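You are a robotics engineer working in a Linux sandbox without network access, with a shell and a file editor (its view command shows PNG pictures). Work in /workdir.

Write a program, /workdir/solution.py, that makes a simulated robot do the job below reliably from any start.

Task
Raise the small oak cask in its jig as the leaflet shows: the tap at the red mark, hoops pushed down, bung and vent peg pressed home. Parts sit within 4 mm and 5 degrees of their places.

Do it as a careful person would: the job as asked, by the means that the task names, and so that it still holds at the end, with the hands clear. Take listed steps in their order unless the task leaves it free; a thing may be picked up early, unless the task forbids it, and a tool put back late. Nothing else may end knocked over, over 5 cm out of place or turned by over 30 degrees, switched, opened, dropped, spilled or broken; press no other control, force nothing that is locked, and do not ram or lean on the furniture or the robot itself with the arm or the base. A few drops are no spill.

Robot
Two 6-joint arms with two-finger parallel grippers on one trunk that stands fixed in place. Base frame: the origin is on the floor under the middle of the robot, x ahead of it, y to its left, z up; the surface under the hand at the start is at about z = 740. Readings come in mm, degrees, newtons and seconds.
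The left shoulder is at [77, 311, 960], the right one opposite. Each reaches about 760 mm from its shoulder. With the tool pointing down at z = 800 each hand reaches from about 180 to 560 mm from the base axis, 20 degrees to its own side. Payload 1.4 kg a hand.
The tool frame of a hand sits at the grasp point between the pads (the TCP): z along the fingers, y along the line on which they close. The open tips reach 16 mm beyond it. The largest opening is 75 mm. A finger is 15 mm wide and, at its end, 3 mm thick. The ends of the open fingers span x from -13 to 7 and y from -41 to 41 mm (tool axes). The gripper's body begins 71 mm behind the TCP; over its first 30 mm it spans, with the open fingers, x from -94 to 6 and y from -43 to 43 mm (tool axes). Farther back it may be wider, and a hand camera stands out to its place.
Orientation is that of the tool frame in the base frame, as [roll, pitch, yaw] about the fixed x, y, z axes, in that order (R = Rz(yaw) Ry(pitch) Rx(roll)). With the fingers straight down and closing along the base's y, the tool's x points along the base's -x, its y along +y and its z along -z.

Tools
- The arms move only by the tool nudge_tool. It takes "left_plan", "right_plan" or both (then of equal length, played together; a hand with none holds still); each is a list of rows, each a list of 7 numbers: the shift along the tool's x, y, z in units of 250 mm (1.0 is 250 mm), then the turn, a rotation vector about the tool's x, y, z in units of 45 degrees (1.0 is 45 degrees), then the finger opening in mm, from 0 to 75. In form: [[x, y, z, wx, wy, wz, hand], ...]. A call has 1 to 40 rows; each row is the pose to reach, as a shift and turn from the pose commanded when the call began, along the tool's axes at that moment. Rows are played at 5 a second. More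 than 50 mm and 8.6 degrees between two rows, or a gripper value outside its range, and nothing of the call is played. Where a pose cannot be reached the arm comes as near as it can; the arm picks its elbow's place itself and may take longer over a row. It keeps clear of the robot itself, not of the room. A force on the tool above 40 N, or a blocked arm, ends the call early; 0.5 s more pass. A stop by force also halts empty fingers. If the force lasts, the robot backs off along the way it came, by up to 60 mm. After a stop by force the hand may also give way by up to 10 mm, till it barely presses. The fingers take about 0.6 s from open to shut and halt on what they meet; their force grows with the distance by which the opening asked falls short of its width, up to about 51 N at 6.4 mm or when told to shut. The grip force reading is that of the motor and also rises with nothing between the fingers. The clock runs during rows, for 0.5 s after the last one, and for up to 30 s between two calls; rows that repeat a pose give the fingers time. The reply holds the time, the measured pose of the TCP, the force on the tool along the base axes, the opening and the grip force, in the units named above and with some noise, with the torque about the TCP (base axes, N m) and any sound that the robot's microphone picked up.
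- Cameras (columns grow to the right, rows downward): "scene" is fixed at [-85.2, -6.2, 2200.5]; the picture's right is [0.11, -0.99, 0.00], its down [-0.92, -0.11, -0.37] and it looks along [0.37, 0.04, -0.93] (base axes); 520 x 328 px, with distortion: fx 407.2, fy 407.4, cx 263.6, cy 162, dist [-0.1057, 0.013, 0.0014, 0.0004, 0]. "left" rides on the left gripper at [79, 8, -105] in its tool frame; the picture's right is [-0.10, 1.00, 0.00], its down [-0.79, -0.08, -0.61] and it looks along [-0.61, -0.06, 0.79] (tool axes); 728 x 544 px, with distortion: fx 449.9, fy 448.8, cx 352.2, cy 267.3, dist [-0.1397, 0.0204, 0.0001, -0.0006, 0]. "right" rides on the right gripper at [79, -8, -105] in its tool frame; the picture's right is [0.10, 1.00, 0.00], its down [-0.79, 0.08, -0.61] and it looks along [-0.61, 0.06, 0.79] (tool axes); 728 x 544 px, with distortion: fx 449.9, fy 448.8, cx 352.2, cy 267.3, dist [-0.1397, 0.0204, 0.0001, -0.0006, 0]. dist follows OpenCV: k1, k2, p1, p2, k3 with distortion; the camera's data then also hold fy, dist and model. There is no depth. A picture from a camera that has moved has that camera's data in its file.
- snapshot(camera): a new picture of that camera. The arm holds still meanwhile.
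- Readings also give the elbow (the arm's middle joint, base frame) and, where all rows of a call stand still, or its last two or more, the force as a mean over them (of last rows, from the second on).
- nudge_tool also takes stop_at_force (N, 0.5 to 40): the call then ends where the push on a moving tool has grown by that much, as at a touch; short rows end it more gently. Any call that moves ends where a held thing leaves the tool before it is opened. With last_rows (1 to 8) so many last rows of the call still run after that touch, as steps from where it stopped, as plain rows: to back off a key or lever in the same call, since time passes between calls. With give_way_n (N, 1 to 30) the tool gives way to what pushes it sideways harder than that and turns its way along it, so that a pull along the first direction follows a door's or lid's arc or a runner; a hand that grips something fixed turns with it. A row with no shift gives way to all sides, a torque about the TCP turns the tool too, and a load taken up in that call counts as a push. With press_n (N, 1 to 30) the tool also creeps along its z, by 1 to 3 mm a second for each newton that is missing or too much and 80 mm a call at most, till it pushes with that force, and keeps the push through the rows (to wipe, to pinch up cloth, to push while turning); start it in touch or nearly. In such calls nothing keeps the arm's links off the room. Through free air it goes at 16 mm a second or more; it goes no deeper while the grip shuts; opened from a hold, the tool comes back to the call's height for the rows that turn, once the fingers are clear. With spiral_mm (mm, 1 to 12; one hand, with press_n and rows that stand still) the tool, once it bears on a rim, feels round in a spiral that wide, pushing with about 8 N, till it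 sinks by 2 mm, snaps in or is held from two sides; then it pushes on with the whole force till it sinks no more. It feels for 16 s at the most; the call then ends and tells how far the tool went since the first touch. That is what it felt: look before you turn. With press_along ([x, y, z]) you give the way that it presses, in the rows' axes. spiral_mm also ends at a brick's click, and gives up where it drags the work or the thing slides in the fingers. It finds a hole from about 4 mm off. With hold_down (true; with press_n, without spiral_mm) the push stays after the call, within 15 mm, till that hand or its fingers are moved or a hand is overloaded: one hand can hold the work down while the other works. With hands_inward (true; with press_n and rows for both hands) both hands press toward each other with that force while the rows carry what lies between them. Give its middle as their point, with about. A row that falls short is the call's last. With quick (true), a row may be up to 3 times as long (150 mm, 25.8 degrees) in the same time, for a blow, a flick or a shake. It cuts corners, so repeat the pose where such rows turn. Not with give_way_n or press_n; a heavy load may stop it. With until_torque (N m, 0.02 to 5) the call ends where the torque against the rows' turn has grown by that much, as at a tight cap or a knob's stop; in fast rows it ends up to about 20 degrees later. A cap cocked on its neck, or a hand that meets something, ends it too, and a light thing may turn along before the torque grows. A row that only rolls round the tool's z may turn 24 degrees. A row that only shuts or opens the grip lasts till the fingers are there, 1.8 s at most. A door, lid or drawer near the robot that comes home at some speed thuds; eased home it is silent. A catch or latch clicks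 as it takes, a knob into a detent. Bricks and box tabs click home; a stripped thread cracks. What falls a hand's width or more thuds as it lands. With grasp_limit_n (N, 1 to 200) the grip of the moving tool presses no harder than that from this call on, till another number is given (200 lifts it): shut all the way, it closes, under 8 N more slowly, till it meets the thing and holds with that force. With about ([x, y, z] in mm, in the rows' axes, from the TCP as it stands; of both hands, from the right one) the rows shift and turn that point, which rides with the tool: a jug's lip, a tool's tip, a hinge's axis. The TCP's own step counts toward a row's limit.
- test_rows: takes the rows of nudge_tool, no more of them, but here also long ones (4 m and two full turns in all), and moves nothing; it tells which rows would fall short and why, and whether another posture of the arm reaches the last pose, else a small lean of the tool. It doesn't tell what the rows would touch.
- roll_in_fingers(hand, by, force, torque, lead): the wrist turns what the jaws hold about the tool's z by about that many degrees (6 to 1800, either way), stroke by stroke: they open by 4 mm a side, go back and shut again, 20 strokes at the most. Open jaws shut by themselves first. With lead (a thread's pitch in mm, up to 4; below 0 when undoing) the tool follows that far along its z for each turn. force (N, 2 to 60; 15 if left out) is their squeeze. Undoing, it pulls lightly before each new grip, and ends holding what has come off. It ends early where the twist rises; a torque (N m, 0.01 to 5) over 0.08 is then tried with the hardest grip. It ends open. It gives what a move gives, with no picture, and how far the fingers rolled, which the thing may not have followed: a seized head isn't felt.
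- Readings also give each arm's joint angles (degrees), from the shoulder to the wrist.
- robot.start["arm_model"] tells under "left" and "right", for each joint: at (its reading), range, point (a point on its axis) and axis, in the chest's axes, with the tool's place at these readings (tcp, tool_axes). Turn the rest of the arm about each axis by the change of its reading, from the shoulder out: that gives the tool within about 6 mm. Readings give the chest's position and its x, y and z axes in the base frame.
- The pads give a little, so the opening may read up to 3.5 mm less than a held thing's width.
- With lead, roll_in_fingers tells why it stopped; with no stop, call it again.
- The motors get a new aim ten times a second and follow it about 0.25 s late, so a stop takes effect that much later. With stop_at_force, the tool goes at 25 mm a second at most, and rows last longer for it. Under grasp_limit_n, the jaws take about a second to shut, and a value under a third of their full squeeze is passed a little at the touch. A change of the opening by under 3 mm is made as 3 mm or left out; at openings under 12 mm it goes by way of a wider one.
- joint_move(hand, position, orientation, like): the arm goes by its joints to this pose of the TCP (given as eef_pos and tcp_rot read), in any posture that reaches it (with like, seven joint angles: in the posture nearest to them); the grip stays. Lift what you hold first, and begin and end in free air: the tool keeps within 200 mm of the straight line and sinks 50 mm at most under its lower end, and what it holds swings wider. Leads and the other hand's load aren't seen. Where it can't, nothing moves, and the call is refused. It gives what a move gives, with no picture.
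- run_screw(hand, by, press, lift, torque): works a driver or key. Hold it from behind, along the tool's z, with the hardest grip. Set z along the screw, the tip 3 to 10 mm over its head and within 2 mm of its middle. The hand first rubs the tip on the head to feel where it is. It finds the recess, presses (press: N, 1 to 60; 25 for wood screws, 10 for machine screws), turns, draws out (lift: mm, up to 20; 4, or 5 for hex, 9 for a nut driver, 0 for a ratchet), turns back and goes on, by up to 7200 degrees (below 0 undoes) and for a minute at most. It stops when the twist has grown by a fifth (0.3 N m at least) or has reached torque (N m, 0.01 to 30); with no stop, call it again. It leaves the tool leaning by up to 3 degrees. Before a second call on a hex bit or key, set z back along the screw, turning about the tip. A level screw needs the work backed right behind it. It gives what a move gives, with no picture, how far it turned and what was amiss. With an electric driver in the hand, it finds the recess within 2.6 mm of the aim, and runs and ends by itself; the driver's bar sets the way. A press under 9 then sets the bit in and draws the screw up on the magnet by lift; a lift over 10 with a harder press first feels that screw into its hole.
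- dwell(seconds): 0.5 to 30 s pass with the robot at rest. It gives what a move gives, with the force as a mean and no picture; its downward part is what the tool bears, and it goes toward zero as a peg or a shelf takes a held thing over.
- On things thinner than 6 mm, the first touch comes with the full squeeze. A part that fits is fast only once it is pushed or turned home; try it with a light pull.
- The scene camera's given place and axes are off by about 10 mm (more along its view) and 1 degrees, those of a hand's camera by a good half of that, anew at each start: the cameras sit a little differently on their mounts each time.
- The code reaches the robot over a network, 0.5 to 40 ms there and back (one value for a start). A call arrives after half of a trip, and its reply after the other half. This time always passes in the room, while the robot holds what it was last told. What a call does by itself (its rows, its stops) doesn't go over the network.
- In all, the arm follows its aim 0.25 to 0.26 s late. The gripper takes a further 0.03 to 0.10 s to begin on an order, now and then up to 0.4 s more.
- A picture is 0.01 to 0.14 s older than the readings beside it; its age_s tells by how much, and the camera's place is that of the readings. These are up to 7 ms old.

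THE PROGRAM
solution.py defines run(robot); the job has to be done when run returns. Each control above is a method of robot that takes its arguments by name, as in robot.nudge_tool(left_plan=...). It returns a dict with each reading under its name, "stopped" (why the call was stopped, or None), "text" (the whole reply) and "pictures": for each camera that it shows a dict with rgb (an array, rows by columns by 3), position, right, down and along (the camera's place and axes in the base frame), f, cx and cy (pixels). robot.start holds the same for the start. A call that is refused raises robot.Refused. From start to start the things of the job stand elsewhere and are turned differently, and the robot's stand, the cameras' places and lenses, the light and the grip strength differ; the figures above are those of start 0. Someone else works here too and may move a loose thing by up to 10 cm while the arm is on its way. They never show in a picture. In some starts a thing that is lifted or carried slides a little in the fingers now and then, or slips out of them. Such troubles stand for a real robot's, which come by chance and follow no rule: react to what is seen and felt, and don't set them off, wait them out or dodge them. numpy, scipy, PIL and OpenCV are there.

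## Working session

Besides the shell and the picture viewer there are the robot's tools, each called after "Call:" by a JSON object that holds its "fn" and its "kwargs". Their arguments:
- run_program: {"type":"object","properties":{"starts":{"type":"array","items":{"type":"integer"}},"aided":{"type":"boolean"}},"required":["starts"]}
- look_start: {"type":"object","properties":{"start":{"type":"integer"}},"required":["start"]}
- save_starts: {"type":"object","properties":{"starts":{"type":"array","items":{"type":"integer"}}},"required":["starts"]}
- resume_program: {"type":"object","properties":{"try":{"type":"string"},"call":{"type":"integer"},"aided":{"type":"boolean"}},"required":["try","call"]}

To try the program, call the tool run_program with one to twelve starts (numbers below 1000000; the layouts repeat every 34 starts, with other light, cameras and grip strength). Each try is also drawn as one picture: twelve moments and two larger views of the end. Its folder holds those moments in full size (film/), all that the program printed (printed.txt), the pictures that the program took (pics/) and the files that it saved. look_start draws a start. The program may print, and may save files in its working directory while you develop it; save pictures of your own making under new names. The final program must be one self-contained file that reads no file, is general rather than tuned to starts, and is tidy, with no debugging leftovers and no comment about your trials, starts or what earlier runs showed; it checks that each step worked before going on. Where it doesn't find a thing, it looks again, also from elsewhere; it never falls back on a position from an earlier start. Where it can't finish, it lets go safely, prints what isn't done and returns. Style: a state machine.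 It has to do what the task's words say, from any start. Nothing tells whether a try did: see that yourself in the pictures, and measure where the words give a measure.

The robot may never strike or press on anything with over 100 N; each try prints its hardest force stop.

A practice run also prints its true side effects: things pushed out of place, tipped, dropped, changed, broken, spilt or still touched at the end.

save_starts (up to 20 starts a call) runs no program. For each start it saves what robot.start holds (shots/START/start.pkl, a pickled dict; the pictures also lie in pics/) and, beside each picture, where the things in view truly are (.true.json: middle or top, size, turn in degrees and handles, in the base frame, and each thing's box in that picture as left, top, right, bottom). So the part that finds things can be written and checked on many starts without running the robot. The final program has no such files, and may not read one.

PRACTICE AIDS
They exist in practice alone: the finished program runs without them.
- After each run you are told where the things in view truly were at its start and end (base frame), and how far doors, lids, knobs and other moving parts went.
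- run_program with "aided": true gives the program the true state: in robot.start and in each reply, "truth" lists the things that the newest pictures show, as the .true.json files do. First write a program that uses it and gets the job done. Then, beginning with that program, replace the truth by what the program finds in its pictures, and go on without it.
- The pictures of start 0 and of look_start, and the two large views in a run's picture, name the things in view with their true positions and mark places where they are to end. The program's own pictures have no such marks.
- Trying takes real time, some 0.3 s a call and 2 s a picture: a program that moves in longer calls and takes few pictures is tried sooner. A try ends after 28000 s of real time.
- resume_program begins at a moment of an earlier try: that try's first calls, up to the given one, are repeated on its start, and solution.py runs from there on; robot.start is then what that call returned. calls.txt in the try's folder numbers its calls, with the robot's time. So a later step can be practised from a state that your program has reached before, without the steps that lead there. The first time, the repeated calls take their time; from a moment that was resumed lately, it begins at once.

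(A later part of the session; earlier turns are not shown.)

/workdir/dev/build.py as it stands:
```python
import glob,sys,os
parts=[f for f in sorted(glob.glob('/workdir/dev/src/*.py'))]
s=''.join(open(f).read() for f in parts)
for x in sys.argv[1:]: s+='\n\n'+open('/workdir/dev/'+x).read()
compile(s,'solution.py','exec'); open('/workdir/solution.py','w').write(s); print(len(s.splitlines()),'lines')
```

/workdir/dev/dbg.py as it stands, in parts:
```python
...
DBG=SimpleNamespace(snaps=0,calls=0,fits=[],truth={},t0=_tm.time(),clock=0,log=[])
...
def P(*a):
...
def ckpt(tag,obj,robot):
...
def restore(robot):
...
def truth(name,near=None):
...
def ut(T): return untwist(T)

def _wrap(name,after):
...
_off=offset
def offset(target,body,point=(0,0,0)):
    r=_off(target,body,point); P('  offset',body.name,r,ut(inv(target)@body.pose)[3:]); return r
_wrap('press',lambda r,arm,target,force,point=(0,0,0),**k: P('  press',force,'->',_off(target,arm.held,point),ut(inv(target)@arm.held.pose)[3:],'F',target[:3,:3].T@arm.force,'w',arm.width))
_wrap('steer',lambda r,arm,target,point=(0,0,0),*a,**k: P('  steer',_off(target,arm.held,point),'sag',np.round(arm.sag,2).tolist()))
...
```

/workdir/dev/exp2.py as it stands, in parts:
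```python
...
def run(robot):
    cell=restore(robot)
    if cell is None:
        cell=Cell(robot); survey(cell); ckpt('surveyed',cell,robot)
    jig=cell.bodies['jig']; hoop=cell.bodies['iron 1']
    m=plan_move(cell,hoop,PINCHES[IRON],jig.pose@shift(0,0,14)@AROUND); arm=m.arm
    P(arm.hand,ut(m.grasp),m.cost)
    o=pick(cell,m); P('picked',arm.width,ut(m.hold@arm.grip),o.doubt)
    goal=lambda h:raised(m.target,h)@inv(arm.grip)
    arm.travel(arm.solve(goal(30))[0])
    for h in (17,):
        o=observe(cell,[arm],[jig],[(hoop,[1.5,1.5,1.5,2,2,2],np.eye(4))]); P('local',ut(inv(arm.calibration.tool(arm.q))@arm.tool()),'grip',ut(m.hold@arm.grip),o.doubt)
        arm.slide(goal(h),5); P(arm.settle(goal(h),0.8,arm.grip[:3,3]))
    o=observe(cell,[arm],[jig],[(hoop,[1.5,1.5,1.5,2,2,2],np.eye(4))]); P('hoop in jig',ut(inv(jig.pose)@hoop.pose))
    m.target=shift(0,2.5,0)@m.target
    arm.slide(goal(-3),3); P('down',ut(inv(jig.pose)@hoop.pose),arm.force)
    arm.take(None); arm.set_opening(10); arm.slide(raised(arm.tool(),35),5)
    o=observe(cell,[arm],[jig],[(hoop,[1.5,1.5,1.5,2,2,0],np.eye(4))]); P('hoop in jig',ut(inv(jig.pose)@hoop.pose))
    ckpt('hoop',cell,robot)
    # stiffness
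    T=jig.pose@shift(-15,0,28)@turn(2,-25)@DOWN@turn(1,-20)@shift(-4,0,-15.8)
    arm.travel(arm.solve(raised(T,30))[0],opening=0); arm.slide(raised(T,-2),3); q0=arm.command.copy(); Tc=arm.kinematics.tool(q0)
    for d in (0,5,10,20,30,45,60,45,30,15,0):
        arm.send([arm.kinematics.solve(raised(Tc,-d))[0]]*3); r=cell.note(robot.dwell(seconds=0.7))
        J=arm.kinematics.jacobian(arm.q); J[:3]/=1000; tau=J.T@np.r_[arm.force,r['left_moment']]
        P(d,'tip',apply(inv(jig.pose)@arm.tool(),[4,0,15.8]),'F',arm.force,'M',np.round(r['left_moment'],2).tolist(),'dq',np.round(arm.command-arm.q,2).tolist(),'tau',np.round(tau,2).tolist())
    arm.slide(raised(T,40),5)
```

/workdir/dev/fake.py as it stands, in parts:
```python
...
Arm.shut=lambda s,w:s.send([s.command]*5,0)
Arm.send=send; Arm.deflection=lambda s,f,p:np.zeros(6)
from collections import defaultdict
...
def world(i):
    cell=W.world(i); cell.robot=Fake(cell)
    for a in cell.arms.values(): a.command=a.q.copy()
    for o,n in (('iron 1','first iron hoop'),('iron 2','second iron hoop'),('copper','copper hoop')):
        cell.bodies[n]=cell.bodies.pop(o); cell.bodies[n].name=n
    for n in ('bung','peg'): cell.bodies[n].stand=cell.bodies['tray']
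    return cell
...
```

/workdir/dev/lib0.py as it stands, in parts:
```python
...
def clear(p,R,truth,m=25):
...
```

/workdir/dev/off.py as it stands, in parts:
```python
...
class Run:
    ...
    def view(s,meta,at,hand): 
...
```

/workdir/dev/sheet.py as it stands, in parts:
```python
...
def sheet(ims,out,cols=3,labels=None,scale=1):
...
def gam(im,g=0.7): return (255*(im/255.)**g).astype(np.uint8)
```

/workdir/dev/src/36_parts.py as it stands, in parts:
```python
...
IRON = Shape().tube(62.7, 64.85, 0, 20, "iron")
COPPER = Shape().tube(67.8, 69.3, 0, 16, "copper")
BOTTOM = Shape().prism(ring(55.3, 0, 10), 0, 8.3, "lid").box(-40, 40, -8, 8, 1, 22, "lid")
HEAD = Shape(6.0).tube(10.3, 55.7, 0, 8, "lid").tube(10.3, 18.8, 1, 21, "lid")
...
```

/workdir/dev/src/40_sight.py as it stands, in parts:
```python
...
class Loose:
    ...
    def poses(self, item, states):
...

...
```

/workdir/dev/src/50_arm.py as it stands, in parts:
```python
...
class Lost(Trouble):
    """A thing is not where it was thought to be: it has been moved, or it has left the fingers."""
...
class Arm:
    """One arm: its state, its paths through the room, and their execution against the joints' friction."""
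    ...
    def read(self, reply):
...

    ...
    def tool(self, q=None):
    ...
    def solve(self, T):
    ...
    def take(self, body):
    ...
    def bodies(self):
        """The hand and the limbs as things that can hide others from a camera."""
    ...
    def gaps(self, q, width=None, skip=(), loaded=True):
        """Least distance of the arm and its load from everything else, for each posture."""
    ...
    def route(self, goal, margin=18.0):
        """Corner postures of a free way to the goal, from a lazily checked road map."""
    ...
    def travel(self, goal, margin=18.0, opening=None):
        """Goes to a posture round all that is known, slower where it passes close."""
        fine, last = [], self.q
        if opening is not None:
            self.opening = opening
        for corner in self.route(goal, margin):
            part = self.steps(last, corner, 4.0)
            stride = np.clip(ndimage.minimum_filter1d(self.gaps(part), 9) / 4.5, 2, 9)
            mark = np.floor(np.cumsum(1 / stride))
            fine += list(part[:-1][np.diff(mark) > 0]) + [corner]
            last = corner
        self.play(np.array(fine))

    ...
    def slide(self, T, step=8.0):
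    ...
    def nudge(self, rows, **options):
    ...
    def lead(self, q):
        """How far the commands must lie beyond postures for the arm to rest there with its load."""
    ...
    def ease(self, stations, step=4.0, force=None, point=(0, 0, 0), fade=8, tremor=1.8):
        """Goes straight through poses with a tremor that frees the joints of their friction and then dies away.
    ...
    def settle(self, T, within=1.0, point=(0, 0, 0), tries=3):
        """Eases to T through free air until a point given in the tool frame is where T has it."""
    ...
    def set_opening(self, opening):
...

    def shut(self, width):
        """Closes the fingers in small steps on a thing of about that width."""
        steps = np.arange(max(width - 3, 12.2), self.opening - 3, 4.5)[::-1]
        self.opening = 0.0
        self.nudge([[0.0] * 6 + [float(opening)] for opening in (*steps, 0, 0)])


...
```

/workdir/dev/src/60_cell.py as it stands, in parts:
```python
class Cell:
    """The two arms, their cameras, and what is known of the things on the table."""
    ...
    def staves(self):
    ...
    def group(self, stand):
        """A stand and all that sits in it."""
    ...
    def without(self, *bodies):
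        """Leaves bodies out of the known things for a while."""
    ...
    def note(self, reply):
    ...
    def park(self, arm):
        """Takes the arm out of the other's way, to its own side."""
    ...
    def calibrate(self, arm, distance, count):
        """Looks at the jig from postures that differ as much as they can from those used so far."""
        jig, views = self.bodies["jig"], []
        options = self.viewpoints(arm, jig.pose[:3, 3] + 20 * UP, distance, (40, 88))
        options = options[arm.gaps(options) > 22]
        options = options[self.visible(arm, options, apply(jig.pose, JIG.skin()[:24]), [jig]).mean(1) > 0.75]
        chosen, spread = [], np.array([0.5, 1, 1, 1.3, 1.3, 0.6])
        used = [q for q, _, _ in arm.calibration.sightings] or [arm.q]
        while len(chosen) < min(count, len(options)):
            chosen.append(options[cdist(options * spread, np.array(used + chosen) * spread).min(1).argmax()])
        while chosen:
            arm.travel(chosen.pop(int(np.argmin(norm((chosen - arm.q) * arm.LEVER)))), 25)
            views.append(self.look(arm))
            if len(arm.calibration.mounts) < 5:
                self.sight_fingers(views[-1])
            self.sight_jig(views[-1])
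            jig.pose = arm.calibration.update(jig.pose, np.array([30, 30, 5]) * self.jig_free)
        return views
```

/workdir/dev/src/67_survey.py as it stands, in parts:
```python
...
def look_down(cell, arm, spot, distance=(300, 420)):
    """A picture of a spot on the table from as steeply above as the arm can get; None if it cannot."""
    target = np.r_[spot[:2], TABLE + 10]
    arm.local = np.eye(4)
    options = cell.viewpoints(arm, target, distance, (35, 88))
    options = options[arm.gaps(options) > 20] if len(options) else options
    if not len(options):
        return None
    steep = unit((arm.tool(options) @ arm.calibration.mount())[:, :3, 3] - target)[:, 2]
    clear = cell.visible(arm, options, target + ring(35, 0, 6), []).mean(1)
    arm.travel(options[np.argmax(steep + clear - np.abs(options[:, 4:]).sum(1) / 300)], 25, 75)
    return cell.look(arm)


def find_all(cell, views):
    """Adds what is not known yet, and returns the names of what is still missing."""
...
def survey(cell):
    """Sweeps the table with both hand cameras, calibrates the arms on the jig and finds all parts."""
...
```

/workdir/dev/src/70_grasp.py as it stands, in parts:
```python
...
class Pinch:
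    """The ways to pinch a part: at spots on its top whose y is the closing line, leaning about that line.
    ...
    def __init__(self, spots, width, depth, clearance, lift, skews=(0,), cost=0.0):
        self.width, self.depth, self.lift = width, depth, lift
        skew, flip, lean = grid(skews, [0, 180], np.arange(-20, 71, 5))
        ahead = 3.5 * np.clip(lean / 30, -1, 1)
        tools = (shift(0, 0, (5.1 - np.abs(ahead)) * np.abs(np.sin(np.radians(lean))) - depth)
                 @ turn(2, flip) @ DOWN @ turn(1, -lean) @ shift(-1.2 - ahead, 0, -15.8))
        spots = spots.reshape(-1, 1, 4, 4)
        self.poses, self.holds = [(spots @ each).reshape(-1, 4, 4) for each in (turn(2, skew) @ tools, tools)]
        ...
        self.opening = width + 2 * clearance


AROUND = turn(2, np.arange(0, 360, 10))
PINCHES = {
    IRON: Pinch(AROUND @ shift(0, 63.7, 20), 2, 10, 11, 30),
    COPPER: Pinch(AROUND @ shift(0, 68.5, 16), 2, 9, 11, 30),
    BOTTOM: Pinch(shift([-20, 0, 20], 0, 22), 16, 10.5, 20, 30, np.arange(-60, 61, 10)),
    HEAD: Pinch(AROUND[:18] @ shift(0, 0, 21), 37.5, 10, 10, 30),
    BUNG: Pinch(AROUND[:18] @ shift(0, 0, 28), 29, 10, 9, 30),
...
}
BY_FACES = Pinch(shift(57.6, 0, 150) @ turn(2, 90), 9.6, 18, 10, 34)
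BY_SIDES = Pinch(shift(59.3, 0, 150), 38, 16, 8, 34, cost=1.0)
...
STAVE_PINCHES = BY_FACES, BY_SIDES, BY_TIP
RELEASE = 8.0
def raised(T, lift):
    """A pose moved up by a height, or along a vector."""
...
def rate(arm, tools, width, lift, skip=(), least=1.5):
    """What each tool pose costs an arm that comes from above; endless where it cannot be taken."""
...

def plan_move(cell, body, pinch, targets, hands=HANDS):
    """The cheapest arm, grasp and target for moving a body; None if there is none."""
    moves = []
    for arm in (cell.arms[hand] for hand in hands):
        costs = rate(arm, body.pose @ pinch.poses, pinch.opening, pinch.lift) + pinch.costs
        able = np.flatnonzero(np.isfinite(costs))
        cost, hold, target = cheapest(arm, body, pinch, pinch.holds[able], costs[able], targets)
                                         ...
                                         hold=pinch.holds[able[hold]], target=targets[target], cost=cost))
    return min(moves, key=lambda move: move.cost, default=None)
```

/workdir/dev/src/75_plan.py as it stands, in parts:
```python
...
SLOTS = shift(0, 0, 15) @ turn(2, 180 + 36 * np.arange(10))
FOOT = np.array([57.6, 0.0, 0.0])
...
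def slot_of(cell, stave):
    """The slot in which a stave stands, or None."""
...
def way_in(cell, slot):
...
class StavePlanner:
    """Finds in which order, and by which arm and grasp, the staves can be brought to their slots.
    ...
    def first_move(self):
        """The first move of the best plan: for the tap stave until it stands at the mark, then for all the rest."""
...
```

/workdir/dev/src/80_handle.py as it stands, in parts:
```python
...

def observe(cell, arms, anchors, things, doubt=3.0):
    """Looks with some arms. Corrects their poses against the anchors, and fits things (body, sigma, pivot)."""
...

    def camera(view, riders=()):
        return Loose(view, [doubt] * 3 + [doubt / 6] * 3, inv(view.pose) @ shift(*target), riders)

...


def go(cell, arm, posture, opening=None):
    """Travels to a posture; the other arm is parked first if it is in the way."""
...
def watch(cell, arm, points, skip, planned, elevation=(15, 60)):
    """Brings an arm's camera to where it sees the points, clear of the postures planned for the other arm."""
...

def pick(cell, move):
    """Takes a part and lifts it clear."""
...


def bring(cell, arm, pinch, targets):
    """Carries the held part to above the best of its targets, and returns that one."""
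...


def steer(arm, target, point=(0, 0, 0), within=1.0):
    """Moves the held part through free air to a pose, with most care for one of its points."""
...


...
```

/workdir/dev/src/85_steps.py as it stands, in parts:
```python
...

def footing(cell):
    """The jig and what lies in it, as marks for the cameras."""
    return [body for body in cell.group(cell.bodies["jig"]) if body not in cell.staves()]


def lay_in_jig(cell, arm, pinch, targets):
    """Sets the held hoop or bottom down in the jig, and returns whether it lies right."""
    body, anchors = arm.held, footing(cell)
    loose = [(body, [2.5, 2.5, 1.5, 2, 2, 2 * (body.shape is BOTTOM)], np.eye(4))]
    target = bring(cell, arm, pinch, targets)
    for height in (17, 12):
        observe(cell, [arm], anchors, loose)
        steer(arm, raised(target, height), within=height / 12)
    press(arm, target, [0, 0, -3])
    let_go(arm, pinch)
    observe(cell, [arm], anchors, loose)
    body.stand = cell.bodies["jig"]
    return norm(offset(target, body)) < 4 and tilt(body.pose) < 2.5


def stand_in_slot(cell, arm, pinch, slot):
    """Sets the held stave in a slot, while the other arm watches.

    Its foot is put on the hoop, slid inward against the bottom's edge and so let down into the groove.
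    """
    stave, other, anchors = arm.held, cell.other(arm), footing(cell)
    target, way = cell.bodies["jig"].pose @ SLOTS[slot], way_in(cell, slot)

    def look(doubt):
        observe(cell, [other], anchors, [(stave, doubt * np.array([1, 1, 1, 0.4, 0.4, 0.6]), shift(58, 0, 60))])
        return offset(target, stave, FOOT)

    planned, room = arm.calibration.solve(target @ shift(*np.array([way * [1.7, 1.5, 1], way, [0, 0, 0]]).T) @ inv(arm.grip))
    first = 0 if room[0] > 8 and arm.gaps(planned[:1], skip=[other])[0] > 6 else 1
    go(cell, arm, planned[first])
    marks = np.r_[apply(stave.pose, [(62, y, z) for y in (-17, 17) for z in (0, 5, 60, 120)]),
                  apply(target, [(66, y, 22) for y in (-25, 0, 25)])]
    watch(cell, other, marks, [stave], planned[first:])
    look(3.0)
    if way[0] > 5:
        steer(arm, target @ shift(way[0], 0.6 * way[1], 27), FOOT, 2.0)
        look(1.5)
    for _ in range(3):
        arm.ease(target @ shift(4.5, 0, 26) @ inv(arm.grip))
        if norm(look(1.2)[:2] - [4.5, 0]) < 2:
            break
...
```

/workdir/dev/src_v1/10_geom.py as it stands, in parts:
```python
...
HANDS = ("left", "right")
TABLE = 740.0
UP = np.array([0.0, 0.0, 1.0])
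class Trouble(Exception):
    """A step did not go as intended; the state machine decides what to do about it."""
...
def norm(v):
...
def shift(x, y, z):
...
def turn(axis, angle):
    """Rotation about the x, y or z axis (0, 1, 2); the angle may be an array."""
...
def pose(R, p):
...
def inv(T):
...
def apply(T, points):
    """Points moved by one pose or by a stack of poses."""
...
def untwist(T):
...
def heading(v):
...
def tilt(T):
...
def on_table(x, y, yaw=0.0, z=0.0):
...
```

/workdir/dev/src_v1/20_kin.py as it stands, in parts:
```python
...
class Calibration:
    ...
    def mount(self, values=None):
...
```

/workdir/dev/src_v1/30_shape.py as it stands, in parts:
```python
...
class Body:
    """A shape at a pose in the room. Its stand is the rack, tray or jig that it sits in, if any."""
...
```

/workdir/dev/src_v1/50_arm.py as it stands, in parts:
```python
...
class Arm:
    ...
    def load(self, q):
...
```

```bash
cd /workdir/dev; cut -c1-170 ../runs/021_start9/log.txt; ls ../runs/021_start9/pics | tail; python - <<'E'
import sys,glob,cv2; sys.path.insert(0,'/workdir/dev')
from sheet import sheet,gam
f=sorted(glob.glob('/workdir/runs/021_start9/pics/*left.png'))[-8:]
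sheet([gam(cv2.imread(x),0.7)[:440] for x in (f[1],f[2],f[5],f[6])],'/workdir/pics/a.png',2,None,0.7)
E
```

```text
[90 0s 0s] RESUME /workdir/runs/019_start9/ckpt_0090.pkl 0.47
[90 0s 0s] tips -36.86 20.00 90.00 1.24
[91 218s 1s] T0 [{'name': 'cask bottom', 'centre': [640.0, 76.0, 751.0], 'size': [110.0, 105.0, 22.0], 'yaw': -71.0, 'tilt': 0, 'foot_top_z': [740.0, 762.0]}]
[93 219s 1s]  fit#0 observe ['093_left'] bottom 0.94/0.81/35 [2.6 2.4 1.2 0.5 0.4 0.7]
[93 219s 1s] seen [638.6  91.3 740.8  -0.3   0.5 110.5]
[97 230s 1s] down [ 3.3 -1.5  1.7] [0.7 0.1 2.8]
[100 236s 1s] end [-1.7 26.5  3.1] [ 2.6 -2.6  1.9]
[102 237s 1s] T1 [{'name': 'cask bottom', 'centre': [640.0, 80.0, 751.0], 'size': [110.0, 105.0, 22.0], 'yaw': -72.0, 'tilt': 0, 'foot_top_z': [740.0, 762.0]}]
[106 241s 1s]  fit#1 observe ['106_left'] bottom 0.90/0.84/41 [ 1.6  0.1  0.4 -0.1 -0.1 -2. ]
[106 241s 1s] seen [638.   92.7 741.2  -0.4   0.3 108.4]
[106 241s 1s] T2 [{'name': 'cask bottom', 'centre': [640.0, 80.0, 751.0], 'size': [110.0, 105.0, 22.0], 'yaw': -72.0, 'tilt': 0, 'foot_top_z': [740.0, 762.0]}]
[106 241s 1s] tips -36.65 20.00 90.00 1.13
[107 244s 1s] T0 [{'name': 'cask bottom', 'centre': [640.0, 80.0, 751.0], 'size': [110.0, 105.0, 22.0], 'yaw': -72.0, 'tilt': 0, 'foot_top_z': [740.0, 762.0]}]
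[109 245s 1s]  fit#2 observe ['109_left'] bottom 0.93/0.82/29 [-0.3  0.7 -0.8  0.2  0.1  0. ]
[109 245s 1s] seen [637.4  92.2 740.4  -0.3   0.6 108.4]
[113 256s 1s] down [0.1 0.2 1.2] [ 0.4 -1.   3.4]
[116 262s 1s] end [-3.  24.5  2.3] [ 1.8 -1.4  2.8]
[118 263s 1s] T1 [{'name': 'cask bottom', 'centre': [638.0, 88.0, 751.0], 'size': [110.0, 105.0, 22.0], 'yaw': -75.0, 'tilt': 0, 'foot_top_z': [740.0, 762.0]}]
[122 267s 1s]  fit#3 observe ['122_left'] bottom 0.92/0.84/36 [ 8.7 -1.8  1.2 -0.2 -0.  -2.8]
[122 267s 1s] seen [636.4 101.1 741.5  -0.4   0.4 105.6]
[122 267s 1s] T2 [{'name': 'cask bottom', 'centre': [638.0, 88.0, 751.0], 'size': [110.0, 105.0, 22.0], 'yaw': -75.0, 'tilt': 0, 'foot_top_z': [740.0, 762.0]}]
133_left.json
133_left.png
137_left.json
137_left.png
143_left.json
143_left.png
147_left.json
147_left.png
151_left.json
151_left.png
```

View /workdir/pics/a.png

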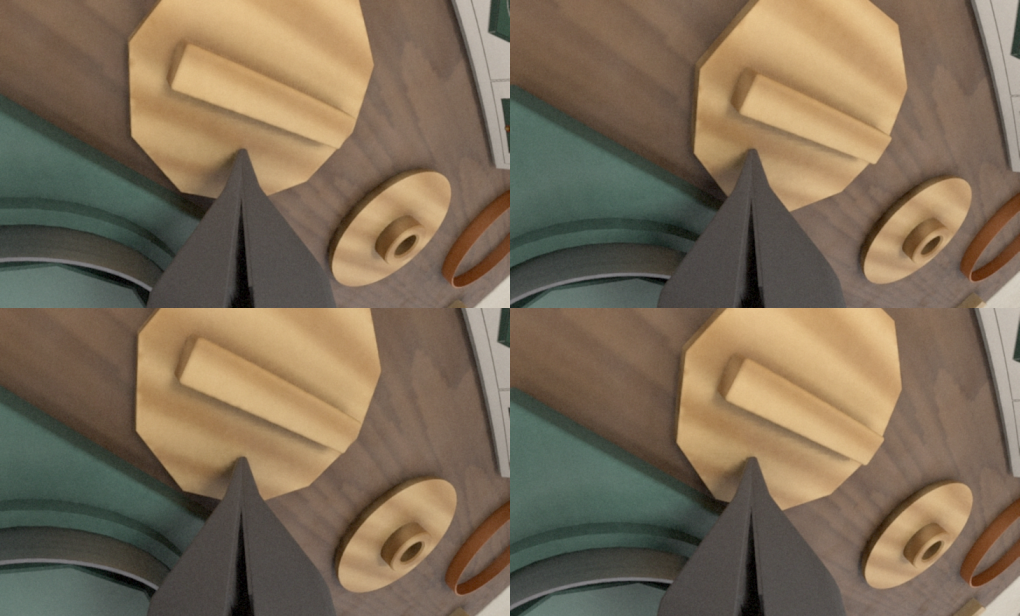

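```bash
cd /workdir/dev; python t13.py; grep -n "REPLY\|Error\|Trouble\|picked" ../runs/019_start14/log.txt | cut -c1-220 | head -12; cat ../runs/019_start14/printed.txt | cut -c1-600
```

```text
jig 25.0 1 129 [ 5.7 -9.3 15. ] 1.3 [-83.4   56.26 -24.87]
bottom 1.9 1 129 [ 5.7 -9.3 15. ] 1.3 [-69.21  -1.16 -89.41]
[ -44.03    0.03 -166.28] [263.94 252.21  73.97]
25:[116 273s 24s]   picked first iron hoop left w 3.10 q [   3.4   59.3   50.3   69.6    8.4 -103.5]
40:[144 327s 25s]   picked bottom left w 15.20 q [-12.9  66.4  42.7  32.8  34.1  39.2]
59:[177 393s 30s]   picked first rack stave 0 left w 7.80 q [-49.5  36.3  54.9  70.1   7.   28.2]
89:[213 476s 37s] REPLY nudge_tool stopped in row 8 (right hand): the held thing left the tool; the commanded pose is now the measured one ["right joints allow a turn about the tool's z of: [20.0, -220.0]", 'stopped in r
112:    raise Trouble(f"the {self.hand} arm was stopped: {reply['stopped']}")
113:<run_path>.Trouble: the right arm was stopped: stopped in row 8 (right hand): the held thing left the tool; the commanded pose is now the measured one
CRASH Trouble('the right arm was stopped: stopped in row 8 (right hand): the held thing left the tool; the commanded pose is now the measured one')
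```

```bash
cd /workdir/dev; sed -n 80,90p ../runs/019_start14/log.txt | cut -c1-420; tail -4 ../runs/019_start14/calls.txt | cut -c1-200; sed -n 1,3p ../runs/019_start14/calls.txt | cut -c1-300
```

```text
[202 442s 34s]  fit#94 observe ['202_right'] jig 0.98/0.90/102 first iron hoop 0.76/0.78/31 bottom 0.91/0.84/25 first rack stave 0 0.93/0.51/59 [ 1.7 -0.  -1.3  0.2  0.6  0.3] [ 0.1 -0.  -0.1  0.  -0.   0. ]
[202 442s 34s]   offset first rack stave 0 [ 2.6 -0.5  1. ] [0.2 0.5 0.7]
[202 442s 34s] TRUTH {'name': 'tap stave', 'centre': [413.0, 90.0, 830.0], 'size': [43.0, 44.0, 150.0], 'yaw': -88.0, 'tilt': 1, 'foot_top_z': [754.0, 905.0]} mine [423.7  85.2 831. ]
[203 444s 34s] CKPT stave
[203 444s 36s] MOVE first rack stave 4 None -> 3 right 0 lean 35.00
[207 459s 37s]  fit#95 observe ['207_right'] first rack stave 4 0.79/0.70/20 [ 6.7  7.3 -2.2 -0.4 -0.2  0.4]
[207 459s 37s]  fit#96 observe ['207_right'] first rack stave 4 0.75/0.69/19 [-0.1  0.7  0.2 -0.2 -0.3 -0.4] [-0.1  0.9  1.2 -0.2  0.2  0.1]
[210 463s 37s]  fit#97 observe ['210_right'] first rack stave 4 0.82/0.64/20 [-0.  -1.  -0.1  0.   0.   0.1]
[210 463s 37s]  fit#98 observe ['210_right'] first rack stave 4 0.82/0.62/21 [ 0.   0.2  0.2 -0.1 -0.2  0.3] [-0.  -0.1  0.1 -0.1  0.1 -0. ]
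[213 476s 37s] REPLY nudge_tool stopped in row 8 (right hand): the held thing left the tool; the commanded pose is now the measured one ["right joints allow a turn about the tool's z of: [20.0, -220.0]", 'stopped in row 8 (right hand): the held thing left the tool; the commanded pose is now the measured one']
Traceback (most recent call last):
210 463.5 s snapshot
211 467.4 s nudge_tool
212 474.3 s nudge_tool
213 476.4 s nudge_tool
1 5.0 s nudge_tool
2 8.8 s nudge_tool
3 12.8 s nudge_tool
```

```bash
cd /workdir/dev; python - <<'E'
def sub(f,a,b,n=1):
    s=open('src/'+f).read(); assert s.count(a)>=1,(f,a); open('src/'+f,'w').write(s.replace(a,b) if n==0 else s.replace(a,b,n))
sub('70_grasp.py','''    IRON: Pinch(AROUND @ shift(0, 63.7, 20), 2, 10, 11, 30),
    COPPER: Pinch(AROUND @ shift(0, 68.5, 16), 2, 9, 11, 30),
    BOTTOM: Pinch(shift([-20, 0, 20], 0, 22), 16, 10.5, 20, 30, np.arange(-60, 61, 10)),
    HEAD: Pinch(AROUND[:18] @ shift(0, 0, 21), 37.5, 10, 10, 30),''','''    IRON: Pinch(AROUND @ shift(0, 63.7, 20), 2, 11, 11, 30),
    COPPER: Pinch(AROUND @ shift(0, 68.5, 16), 2, 10, 11, 30),
    BOTTOM: Pinch(shift([-26, -13, 0, 13, 26], 0, 22), 16, 13, 10, 30),
    HEAD: Pinch(AROUND[:18] @ shift(0, 0, 21), 37.5, 12, 10, 30),''')
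sub('70_grasp.py','''BY_FACES = Pinch(shift(57.6, 0, 150) @ turn(2, 90), 9.6, 18, 10, 34)''','''TURNING = Pinch(shift([-15, 0, 15], 0, 22), 16, 12.5, 29.5, 30, np.arange(-60, 61, 10))
BY_FACES = Pinch(shift(57.6, 0, 150) @ turn(2, 90), 9.6, 20.5, 10, 36)''')
sub('70_grasp.py','''def plan_move(cell, body, pinch, targets, hands=HANDS):
    """The cheapest arm, grasp and target for moving a body; None if there is none."""
    moves = []
    for arm in (cell.arms[hand] for hand in hands):
        costs = rate(arm, body.pose @ pinch.poses, pinch.opening, pinch.lift) + pinch.costs
''','''def grasp_costs(arm, body, pinch):
    """What each way of pinching a body costs; the fingers may touch the body itself."""
    return rate(arm, body.pose @ pinch.poses, pinch.opening, pinch.lift, [body] * (body.shape in (BOTTOM, HEAD))) + pinch.costs


def plan_move(cell, body, pinch, targets):
    """The cheapest arm, grasp and target for moving a body; None if there is none."""
    moves = []
    for arm in cell.arms.values():
        costs = grasp_costs(arm, body, pinch)
''')
sub('70_grasp.py','''    return min(moves, key=lambda move: move.cost, default=None)
''','''    return min(moves, key=lambda move: move.cost, default=None)


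def plan_turn(cell, body, targets):
    """The cheapest skewed squeeze after which the bottom can be moved to a target; None if there is none."""
    moves = []
    for arm in cell.arms.values():
        costs = grasp_costs(arm, body, TURNING).reshape(3, len(TURNING.skews), -1)
        for j, skew in enumerate(TURNING.skews):
            i, k = np.unravel_index(costs[:, j].argmin(), costs[:, j].shape)
            if skew and np.isfinite(costs[i, j, k]):
                index = np.ravel_multi_index((i, j, k), costs.shape)
                grasp, hold = TURNING.poses[index], TURNING.holds[index]
                with cell.without(body):
                    later = plan_move(cell, Body(body.name, BOTTOM, body.pose @ grasp @ inv(hold)), PINCHES[BOTTOM], targets)
                if later:
                    moves.append(SimpleNamespace(arm=arm, body=body, pinch=TURNING, grasp=grasp, hold=hold,
                                                 cost=costs[i, j, k] + 2 * later.cost))
    return min(moves, key=lambda move: move.cost, default=None)
''')
sub('70_grasp.py','self.width, self.depth, self.lift = width, depth, lift','self.width, self.depth, self.lift, self.skews = width, depth, lift, skews')
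sub('50_arm.py','''    def shut(self, width):
        """Closes the fingers in small steps on a thing of about that width."""
        steps = np.arange(max(width - 3, 12.2), self.opening - 3, 4.5)[::-1]
        self.opening = 0.0
        self.nudge([[0.0] * 6 + [float(opening)] for opening in (*steps, 0, 0)])''','''    def shut(self, width, opening=0.0):
        """Closes the fingers in small steps on a thing of about that width."""
        steps = np.arange(max(width - 3, 12.2, opening + 3), self.opening - 3, 4.5)[::-1]
        self.opening = opening
        self.nudge([[0.0] * 6 + [float(each)] for each in (*steps, opening, opening)])''')
sub('50_arm.py','''        for corner in self.route(goal, margin):
''','''        try:
            corners = self.route(goal, margin)
        except NoWay:
            corners = self.route(goal, margin / 2.5)
        for corner in corners:
''')
sub('60_cell.py','''            arm.travel(chosen.pop(int(np.argmin(norm((chosen - arm.q) * arm.LEVER)))), 25)
            views.append''','''            try:
                arm.travel(chosen.pop(int(np.argmin(norm((chosen - arm.q) * arm.LEVER)))), 25)
            except NoWay:
                continue
            views.append''')
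sub('67_survey.py','''    arm.travel(options[np.argmax(steep + clear - np.abs(options[:, 4:]).sum(1) / 300)], 25, 75)
    return cell.look(arm)''','''    try:
        arm.travel(options[np.argmax(steep + clear - np.abs(options[:, 4:]).sum(1) / 300)], 25, 75)
    except NoWay:
        return None
    return cell.look(arm)''')
sub('80_handle.py','[doubt] * 3 + [doubt / 6] * 3, inv(view.pose)','doubt * np.array([1, 1, 0.6, 0.16, 0.16, 0.16]), inv(view.pose)')
s=open('src/80_handle.py').read(); a=s.index('def pick('); b=s.index('def bring(')
s=s[:a]+'''def reach_for(cell, move):
    """Brings the open fingers round a part, looking at it twice on the way."""
    arm, body, pinch = move.arm, move.body, move.pinch
    spot = shift(*apply(move.grasp, [0, 0, 10]))
    anchors = footing(cell) if body.stand is cell.bodies["jig"] else cell.group(body.stand)
    go(cell, arm, arm.calibration.solve(raised(body.pose @ move.grasp, pinch.lift))[0], pinch.opening)
    for height, doubt in ((pinch.depth + 5, 4.0), (0, 1.5)):
        sigma = [1.5, 1.5, 0.3, 0.6, 0.6, 1] if anchors else doubt * np.array([1, 1, 0.6, 0.16, 0.16, 0.5])
        if observe(cell, [arm], anchors, [(body, sigma, spot)], doubt).fits[body].overall < 0.42:
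            raise Lost(body, f"the {body.name} is not where it was")
        arm.settle(raised(body.pose @ move.grasp, height), 1.5 + height / 8, (0, 0, 12), 2 if height else 3)


def pick(cell, move):
    """Takes a part and lifts it clear."""
    arm, body, pinch = move.arm, move.body, move.pinch
    slot = slot_of(cell, body)
    away = pinch.lift * UP if slot is None else body.pose[:3, :3] @ way_in(cell, slot)
    reach_for(cell, move)
    arm.shut(pinch.width)
    if not 0.55 * pinch.width < arm.width < pinch.width + 4:
        let_go(arm, pinch)
        raise Lost(body, f"the fingers have missed the {body.name}")
    body.pose, body.stand = arm.tool() @ inv(move.hold), None
    arm.take(body)
    arm.ease(raised(arm.tool(), 24), fade=0)
    arm.slide(raised(arm.tool(), away - 24 * UP))


def square_up(cell, move):
    """Turns the bottom where it lies, by closing the fingers askew on its bar."""
    arm, body = move.arm, move.body
    reach_for(cell, move)
    arm.shut(16, 17.0)
    turned = arm.tool() @ inv(move.hold)
    body.pose = on_table(*turned[:2, 3], heading(turned[:, 0]), body.pose[2, 3] - TABLE)
    arm.set_opening(40)
    arm.slide(raised(arm.tool(), 30))
    if observe(cell, [arm], [], [(body, [6, 6, 1, 0.3, 0.3, 6], np.eye(4))]).fits[body].overall < 0.5:
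        raise Lost(body, "the bottom has not turned as meant")


'''+s[b:]
a=s.index('def steer(')
s=s[:a]+'''def steer(arm, target, point=(0, 0, 0), within=1.0, tries=3):
    """Moves the held part through free air to a pose, with most care for one of its points."""
    arm.settle(target @ inv(arm.grip), within, apply(arm.grip, point), tries)


def guide(arm, stations, step=2.0, fade=4):
    """Moves the held part through poses that may lie a little beyond what it touches."""
    arm.ease(stations @ inv(arm.grip), step, np.zeros(3), fade=fade)


def press(arm, target, force, point=(0, 0, 0), fade=6):
    """Moves the held part to a pose, and then pushes it down at one of its points."""
    arm.ease(target @ inv(arm.grip), 2.5, -force * UP, apply(arm.grip, point), fade)


def let_go(arm, pinch):
    """Opens the fingers a little and lifts them off."""
    arm.take(None)
    arm.ease(arm.tool(), fade=4, tremor=1.2)
    arm.set_opening(pinch.width + RELEASE)
    arm.ease(raised(arm.tool(), pinch.depth + 4), fade=0, tremor=1.5)
    arm.slide(raised(arm.tool(), pinch.lift - pinch.depth - 4))
'''
s=s.replace('''def observe(''','''def footing(cell):
    """The jig and what lies at the foot of the cask, as marks for the cameras."""
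    return [body for body in cell.group(cell.bodies["jig"]) if body.pose[2, 3] < TABLE + 40 and body not in cell.staves()]


def observe(''',1)
open('src/80_handle.py','w').write(s)
s=open('src/85_steps.py').read(); a=s.index('def footing(')
s=s[:a]+'''def lay_in_jig(cell, arm, pinch, targets):
    """Sets the held hoop or bottom down in the jig."""
    body, anchors = arm.held, footing(cell)
    loose = [(body, [2.5, 2.5, 1.5, 2, 2, 2 * (body.shape is BOTTOM)], np.eye(4))]
    target = bring(cell, arm, pinch, targets)
    for _ in range(3):
        for height in (17, 12):
            observe(cell, [arm], anchors, loose)
            steer(arm, raised(target, height), within=height / 12)
        press(arm, raised(target, -1), 2.5)
        observe(cell, [arm], anchors, loose)
        if abs(offset(target, body)[2]) < 2.5 and tilt(body.pose) < 2.5:
            break
        arm.ease(raised(arm.tool(), 17))
    let_go(arm, pinch)
    observe(cell, [arm], anchors, loose)
    body.stand = cell.bodies["jig"]


def stand_in_slot(cell, arm, pinch, slot):
    """Sets the held stave in a slot, while the other arm watches.

    Its foot is put on the hoop, slid inward against the bottom's edge and so let down into the groove.
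    """
    stave, other, anchors = arm.held, cell.other(arm), footing(cell)
    target, way = cell.bodies["jig"].pose @ SLOTS[slot], way_in(cell, slot)

    def look(doubt):
        observe(cell, [other], anchors, [(stave, doubt * np.array([1, 1, 1, 0.4, 0.4, 0.6]), shift(58, 0, 60))])
        return offset(target, stave, FOOT)

    planned, room = arm.calibration.solve(target @ shift(*np.array([way * [1.7, 1.5, 1], way, [0, 0, 0]]).T) @ inv(arm.grip))
    first = 0 if room[0] > 8 and arm.gaps(planned[:1], skip=[other])[0] > 6 else 1
    go(cell, arm, planned[first])
    marks = np.r_[apply(stave.pose, [(62, y, z) for y in (-17, 17) for z in (0, 5, 60, 120)]),
                  apply(target, [(66, y, 22) for y in (-25, 0, 25)])]
    watch(cell, other, marks, [stave], planned[first:])
    look(3.0)
    if way[0] > 5:
        steer(arm, target @ shift(way[0], 0.6 * way[1], 28), FOOT, 2.0, 2)
        look(1.5)
    for _ in range(3):
        steer(arm, target @ shift(4.5, 0, 27), FOOT, 1.5, 2)
        if norm(look(1.2)[:2] - [4.5, 0]) < 2.2:
            break
    guide(arm, target @ shift([4.5, -4, -2], 0, [17.5, 16, -4]), 1.7)
    miss = look(1.5)
    for _ in range(4):
        if miss[2] > 2.5 and abs(miss[1]) < 2.5:
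            press(arm, target @ shift(min(miss[0], 0) - 1, 0, miss[2]), 4, FOOT)
        elif abs(miss[1]) > 1.3:
            guide(arm, target @ shift(-1, -0.7 * miss[1], np.array([4, -2, -5]) + miss[2] * np.array([1, 1, 0.3])))
        else:
            break
        miss = look(1.2)
    if miss[2] > 3.5 or abs(miss[1]) > 3.5:
        arm.ease(target @ shift([miss[0], way[0]], [miss[1], way[1]], 30) @ inv(arm.grip))
        raise Trouble(f"the {stave.name} has not gone into the groove")
    let_go(arm, pinch)
    stave.stand = cell.bodies["jig"]
    look(2.0)
'''
open('src/85_steps.py','w').write(s)
# dbg
s=open('dbg.py').read(); a=s.index("_wrap('press'")
s=s[:a]+'''_wrap('press',lambda r,arm,target,force,point=(0,0,0),*a,**k: P('  press',force,'->',_off(target,arm.held,point),ut(inv(target)@arm.held.pose)[3:],'F',target[:3,:3].T@arm.force,'w',arm.width))
_wrap('steer',lambda r,arm,target,point=(0,0,0),*a,**k: P('  steer',_off(target,arm.held,point),'sag',np.round(arm.sag,2).tolist()))
_wrap('guide',lambda r,arm,st,*a,**k: P('  guide',_off(st[-1],arm.held,FOOT),'w',arm.width))
_wrap('reach_for',lambda r,cell,m: P('  reached',m.body.name,m.arm.hand,'lean %d'%np.degrees(np.arccos(-m.grasp[2,2])).round(),'skew %d'%untwist(m.grasp@inv(m.hold))[5].round(),'err',apply(m.arm.tool(),[0,0,12])-apply(m.body.pose@m.grasp,[0,0,12])))
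_wrap('pick',lambda r,cell,m: P('  picked',m.body.name,m.arm.hand,'w',m.arm.width,'q',m.arm.q))
_wrap('watch',lambda r,cell,arm,points,*a,**k: P('  watch from',(arm.tool()@arm.calibration.mount())[:3,3]-points.mean(0)))
_ease=Arm.ease
def _e(s,T,step=4.0,force=None,point=(0,0,0),fade=8,tremor=1.8):
    q0=s.q.copy(); _ease(s,T,step,force,point,fade,tremor)
    if fade>=8 and force is None: DBG.log.append(('sag',s.hand,s.q.copy(),s.command-s.q,s.held and s.held.name,s.held and s.grip.copy(),s.force.copy(),q0))
Arm.ease=_e
_play=Arm.play
def _p(s,Q):
    A=np.r_[[s.q],Q]; lead=s.lead(Q[-1]).copy(); _play(s,Q); DBG.log.append(('play',s.hand,A[-4:],s.q.copy(),lead,s.held and s.held.name))
Arm.play=_p
'''
open('dbg.py','w').write(s)
E
cat > exp6.py <<'E'
def hoops(cell):
    a,b=cell.bodies['first iron hoop'],cell.bodies['second iron hoop']
    if a.pose[1,3]>b.pose[1,3]: a.pose,b.pose=b.pose,a.pose
def mark(tag,cell,robot): cell.note(robot.dwell(seconds=0.5)); ckpt(tag,cell,robot)
@guarded
def run(robot):
    cell=restore(robot)
    if cell is None:
        cell=Cell(robot); survey(cell); hoops(cell); mark('surveyed',cell,robot)
        for b in cell.bodies.values():
            if 'stave' not in b.name: P(b.name,ut(b.pose))
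    jig=cell.bodies['jig']
    for n,TG in (('first iron hoop',jig.pose@shift(0,0,15)@AROUND),('bottom',jig.pose@shift(0,0,29)@turn(2,[90,-90]))):
        b=cell.bodies[n]
        if b.stand is jig: continue
        for k in range(4):
            m=plan_move(cell,b,PINCHES[b.shape],TG)
            if m: break
            square_up(cell,plan_turn(cell,b,TG)); P('TURNED',ut(b.pose),truth('bottom'))
        pick(cell,m)
        if n=='bottom': observe(cell,[m.arm],[],[(b,[2,2,2,3,3,5],np.eye(4))])
        lay_in_jig(cell,m.arm,m.pinch,TG); P('LAID',n,offset(TG[0],b)); mark(n,cell,robot)
    while any(s.stand is not jig for s in cell.staves()):
        m=StavePlanner(cell).first_move(); P('MOVE',m.body.name,slot_of(cell,m.body),'->',m.slot,m.arm.hand,STAVE_PINCHES.index(m.pinch),'lean',np.degrees(np.arccos(-m.grasp[2,2])))
        for k in range(3):
            keep=m.body.pose.copy(),m.body.stand
            try: pick(cell,m); break
            except Lost as e:
                P('LOST',e,truth('stave',apply(keep[0],[62,0,75]))); m.body.pose,m.body.stand=keep; m.arm.set_opening(m.pinch.opening); m.arm.slide(raised(m.arm.tool(),25))
                if k==2: raise
        for k in range(3):
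            try: stand_in_slot(cell,m.arm,m.pinch,m.slot); break
            except Trouble as e:
                P('TROUBLE',e)
                if k==2 or m.arm.held is None: raise
        P('TRUTH',truth('stave',apply(m.body.pose,[62,0,75]))); mark('stave',cell,robot)
    for a in cell.arms.values(): cell.park(a)
    mark('all',cell,robot)
E
sed -i 's/^Arm.shut=.*/Arm.shut=lambda s,w,o=0:s.send([s.command]*5,o)/; s/Arm.deflection=lambda s,f,p:np.zeros(6)/Arm.deflection=lambda s,f,p,q:np.zeros(6)/' fake.py
python - <<'E'
import pickle,numpy as np
J=pickle.load(open('/workdir/dev/jigs.pkl','rb')); print(type(J))
E
cat > t15.py <<'E'
from fake import *
for i in map(int,sys.argv[1:]):
    cell=world(i); B=cell.bodies; jig=B['jig']; jig.pose=on_table(490 if jig.pose[0,3]<525 else 540 if jig.pose[0,3]<570 else 590,90); J=jig.pose; B['first iron hoop'].pose=J@shift(0,0,15); B['first iron hoop'].stand=jig; out=[]
    b=B['bottom']; TG=J@shift(0,0,29)@turn(2,[90,-90]); t=time.time()
    for k in range(3):
        m=plan_move(cell,b,PINCHES[BOTTOM],TG)
        if m: out.append('pick %d (%.1f)'%(np.degrees(np.arccos(-m.grasp[2,2])).round(),m.cost)); break
        m=plan_turn(cell,b,TG)
        if not m: out.append('NONE'); break
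        out.append('turn lean %d skew %d (%.1f)'%(np.degrees(np.arccos(-m.grasp[2,2])).round(),untwist(m.grasp@inv(m.hold))[5].round(),m.cost)); square_up(cell,m)
    print(i,J[0,3],out,round(time.time()-t,1),flush=True)
E
python t15.py $(seq 0 33); python fake.py 0 5 14
```

```text
<class 'dict'>
0 490.0 ['turn lean 40 skew 30 (8.7)', 'pick 40 (2.8)'] 0.3
1 490.0 ['turn lean 40 skew 30 (9.1)', 'pick 40 (2.9)'] 0.2
2 540.0 ['turn lean 50 skew 50 (13.5)', 'pick 50 (4.0)'] 0.2
3 490.0 ['turn lean 40 skew 40 (9.9)', 'pick 40 (2.9)'] 0.2
4 540.0 ['NONE'] 0.0
5 490.0 ['turn lean 45 skew 40 (9.8)', 'pick 40 (3.0)'] 0.2
6 540.0 ['NONE'] 0.1
7 490.0 ['turn lean 40 skew 50 (10.3)', 'pick 40 (2.8)'] 0.2
8 590.0 ['NONE'] 0.0
9 490.0 ['pick 45 (3.7)'] 0.0
10 490.0 ['turn lean 40 skew 40 (8.8)', 'pick 35 (2.6)'] 0.3
11 490.0 ['turn lean 40 skew 50 (10.4)', 'pick 40 (2.9)'] 0.2
12 490.0 ['turn lean 40 skew 40 (9.7)', 'pick 40 (2.9)'] 0.3
13 490.0 ['turn lean 45 skew -40 (10.8)', 'pick 45 (3.3)'] 0.2
14 490.0 ['turn lean 40 skew 50 (11.2)', 'pick 40 (3.4)'] 0.3
15 540.0 ['turn lean 50 skew 30 (11.4)', 'pick 45 (3.7)'] 0.2
16 490.0 ['turn lean 50 skew -50 (13.8)', 'pick 50 (4.0)'] 0.2
17 540.0 ['turn lean 50 skew 50 (12.4)', 'pick 45 (3.3)'] 0.1
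18 540.0 ['NONE'] 0.0
19 490.0 ['turn lean 45 skew 40 (9.9)', 'pick 40 (2.9)'] 0.2
20 540.0 ['NONE'] 0.0
21 540.0 ['NONE'] 0.0
22 490.0 ['turn lean 45 skew 40 (9.0)', 'pick 35 (2.6)'] 0.3
23 540.0 ['turn lean 45 skew 30 (12.2)', 'pick 45 (3.7)'] 0.2
24 490.0 ['turn lean 40 skew 60 (14.3)', 'pick 45 (4.5)'] 0.3
25 490.0 ['turn lean 50 skew -50 (13.1)', 'pick 45 (3.8)'] 0.2
26 490.0 ['turn lean 40 skew 40 (9.0)', 'pick 40 (2.7)'] 0.3
27 540.0 ['NONE'] 0.0
28 490.0 ['turn lean 40 skew 40 (8.7)', 'pick 35 (2.6)'] 0.2
29 490.0 ['turn lean 40 skew 40 (9.7)', 'pick 40 (3.1)'] 0.4
30 490.0 ['turn lean 40 skew 40 (9.0)', 'pick 40 (2.7)'] 0.2
31 490.0 ['turn lean 40 skew 30 (8.7)', 'pick 40 (2.8)'] 0.3
32 490.0 ['turn lean 50 skew -40 (12.0)', 'pick 45 (3.7)'] 0.2
33 490.0 ['pick 50 (4.4)'] 0.0
0 lf15>0 lf20>1 lf25>2 lf35>3 lf10>9 lf15>8 rf45>4 lf60>5 lf30>6 lf25>7 593 24
5 rf30>0 rf25>3 rf40>4 lf45>3 lf55>2 lf5>9 lf10>8 lf50>1 lf45>5 lf25>6 lf25>7 637 27
14 lf20>0 lf45>3 ls40>5 lf30>1 rf45>4 lf10>9 lf35>6 rf35>3 lf25>7 lf20>8 lf35>2 674 26
```

```bash
cd /workdir/dev; python build.py dbg.py exp6.py
```

```text
2006 lines
```

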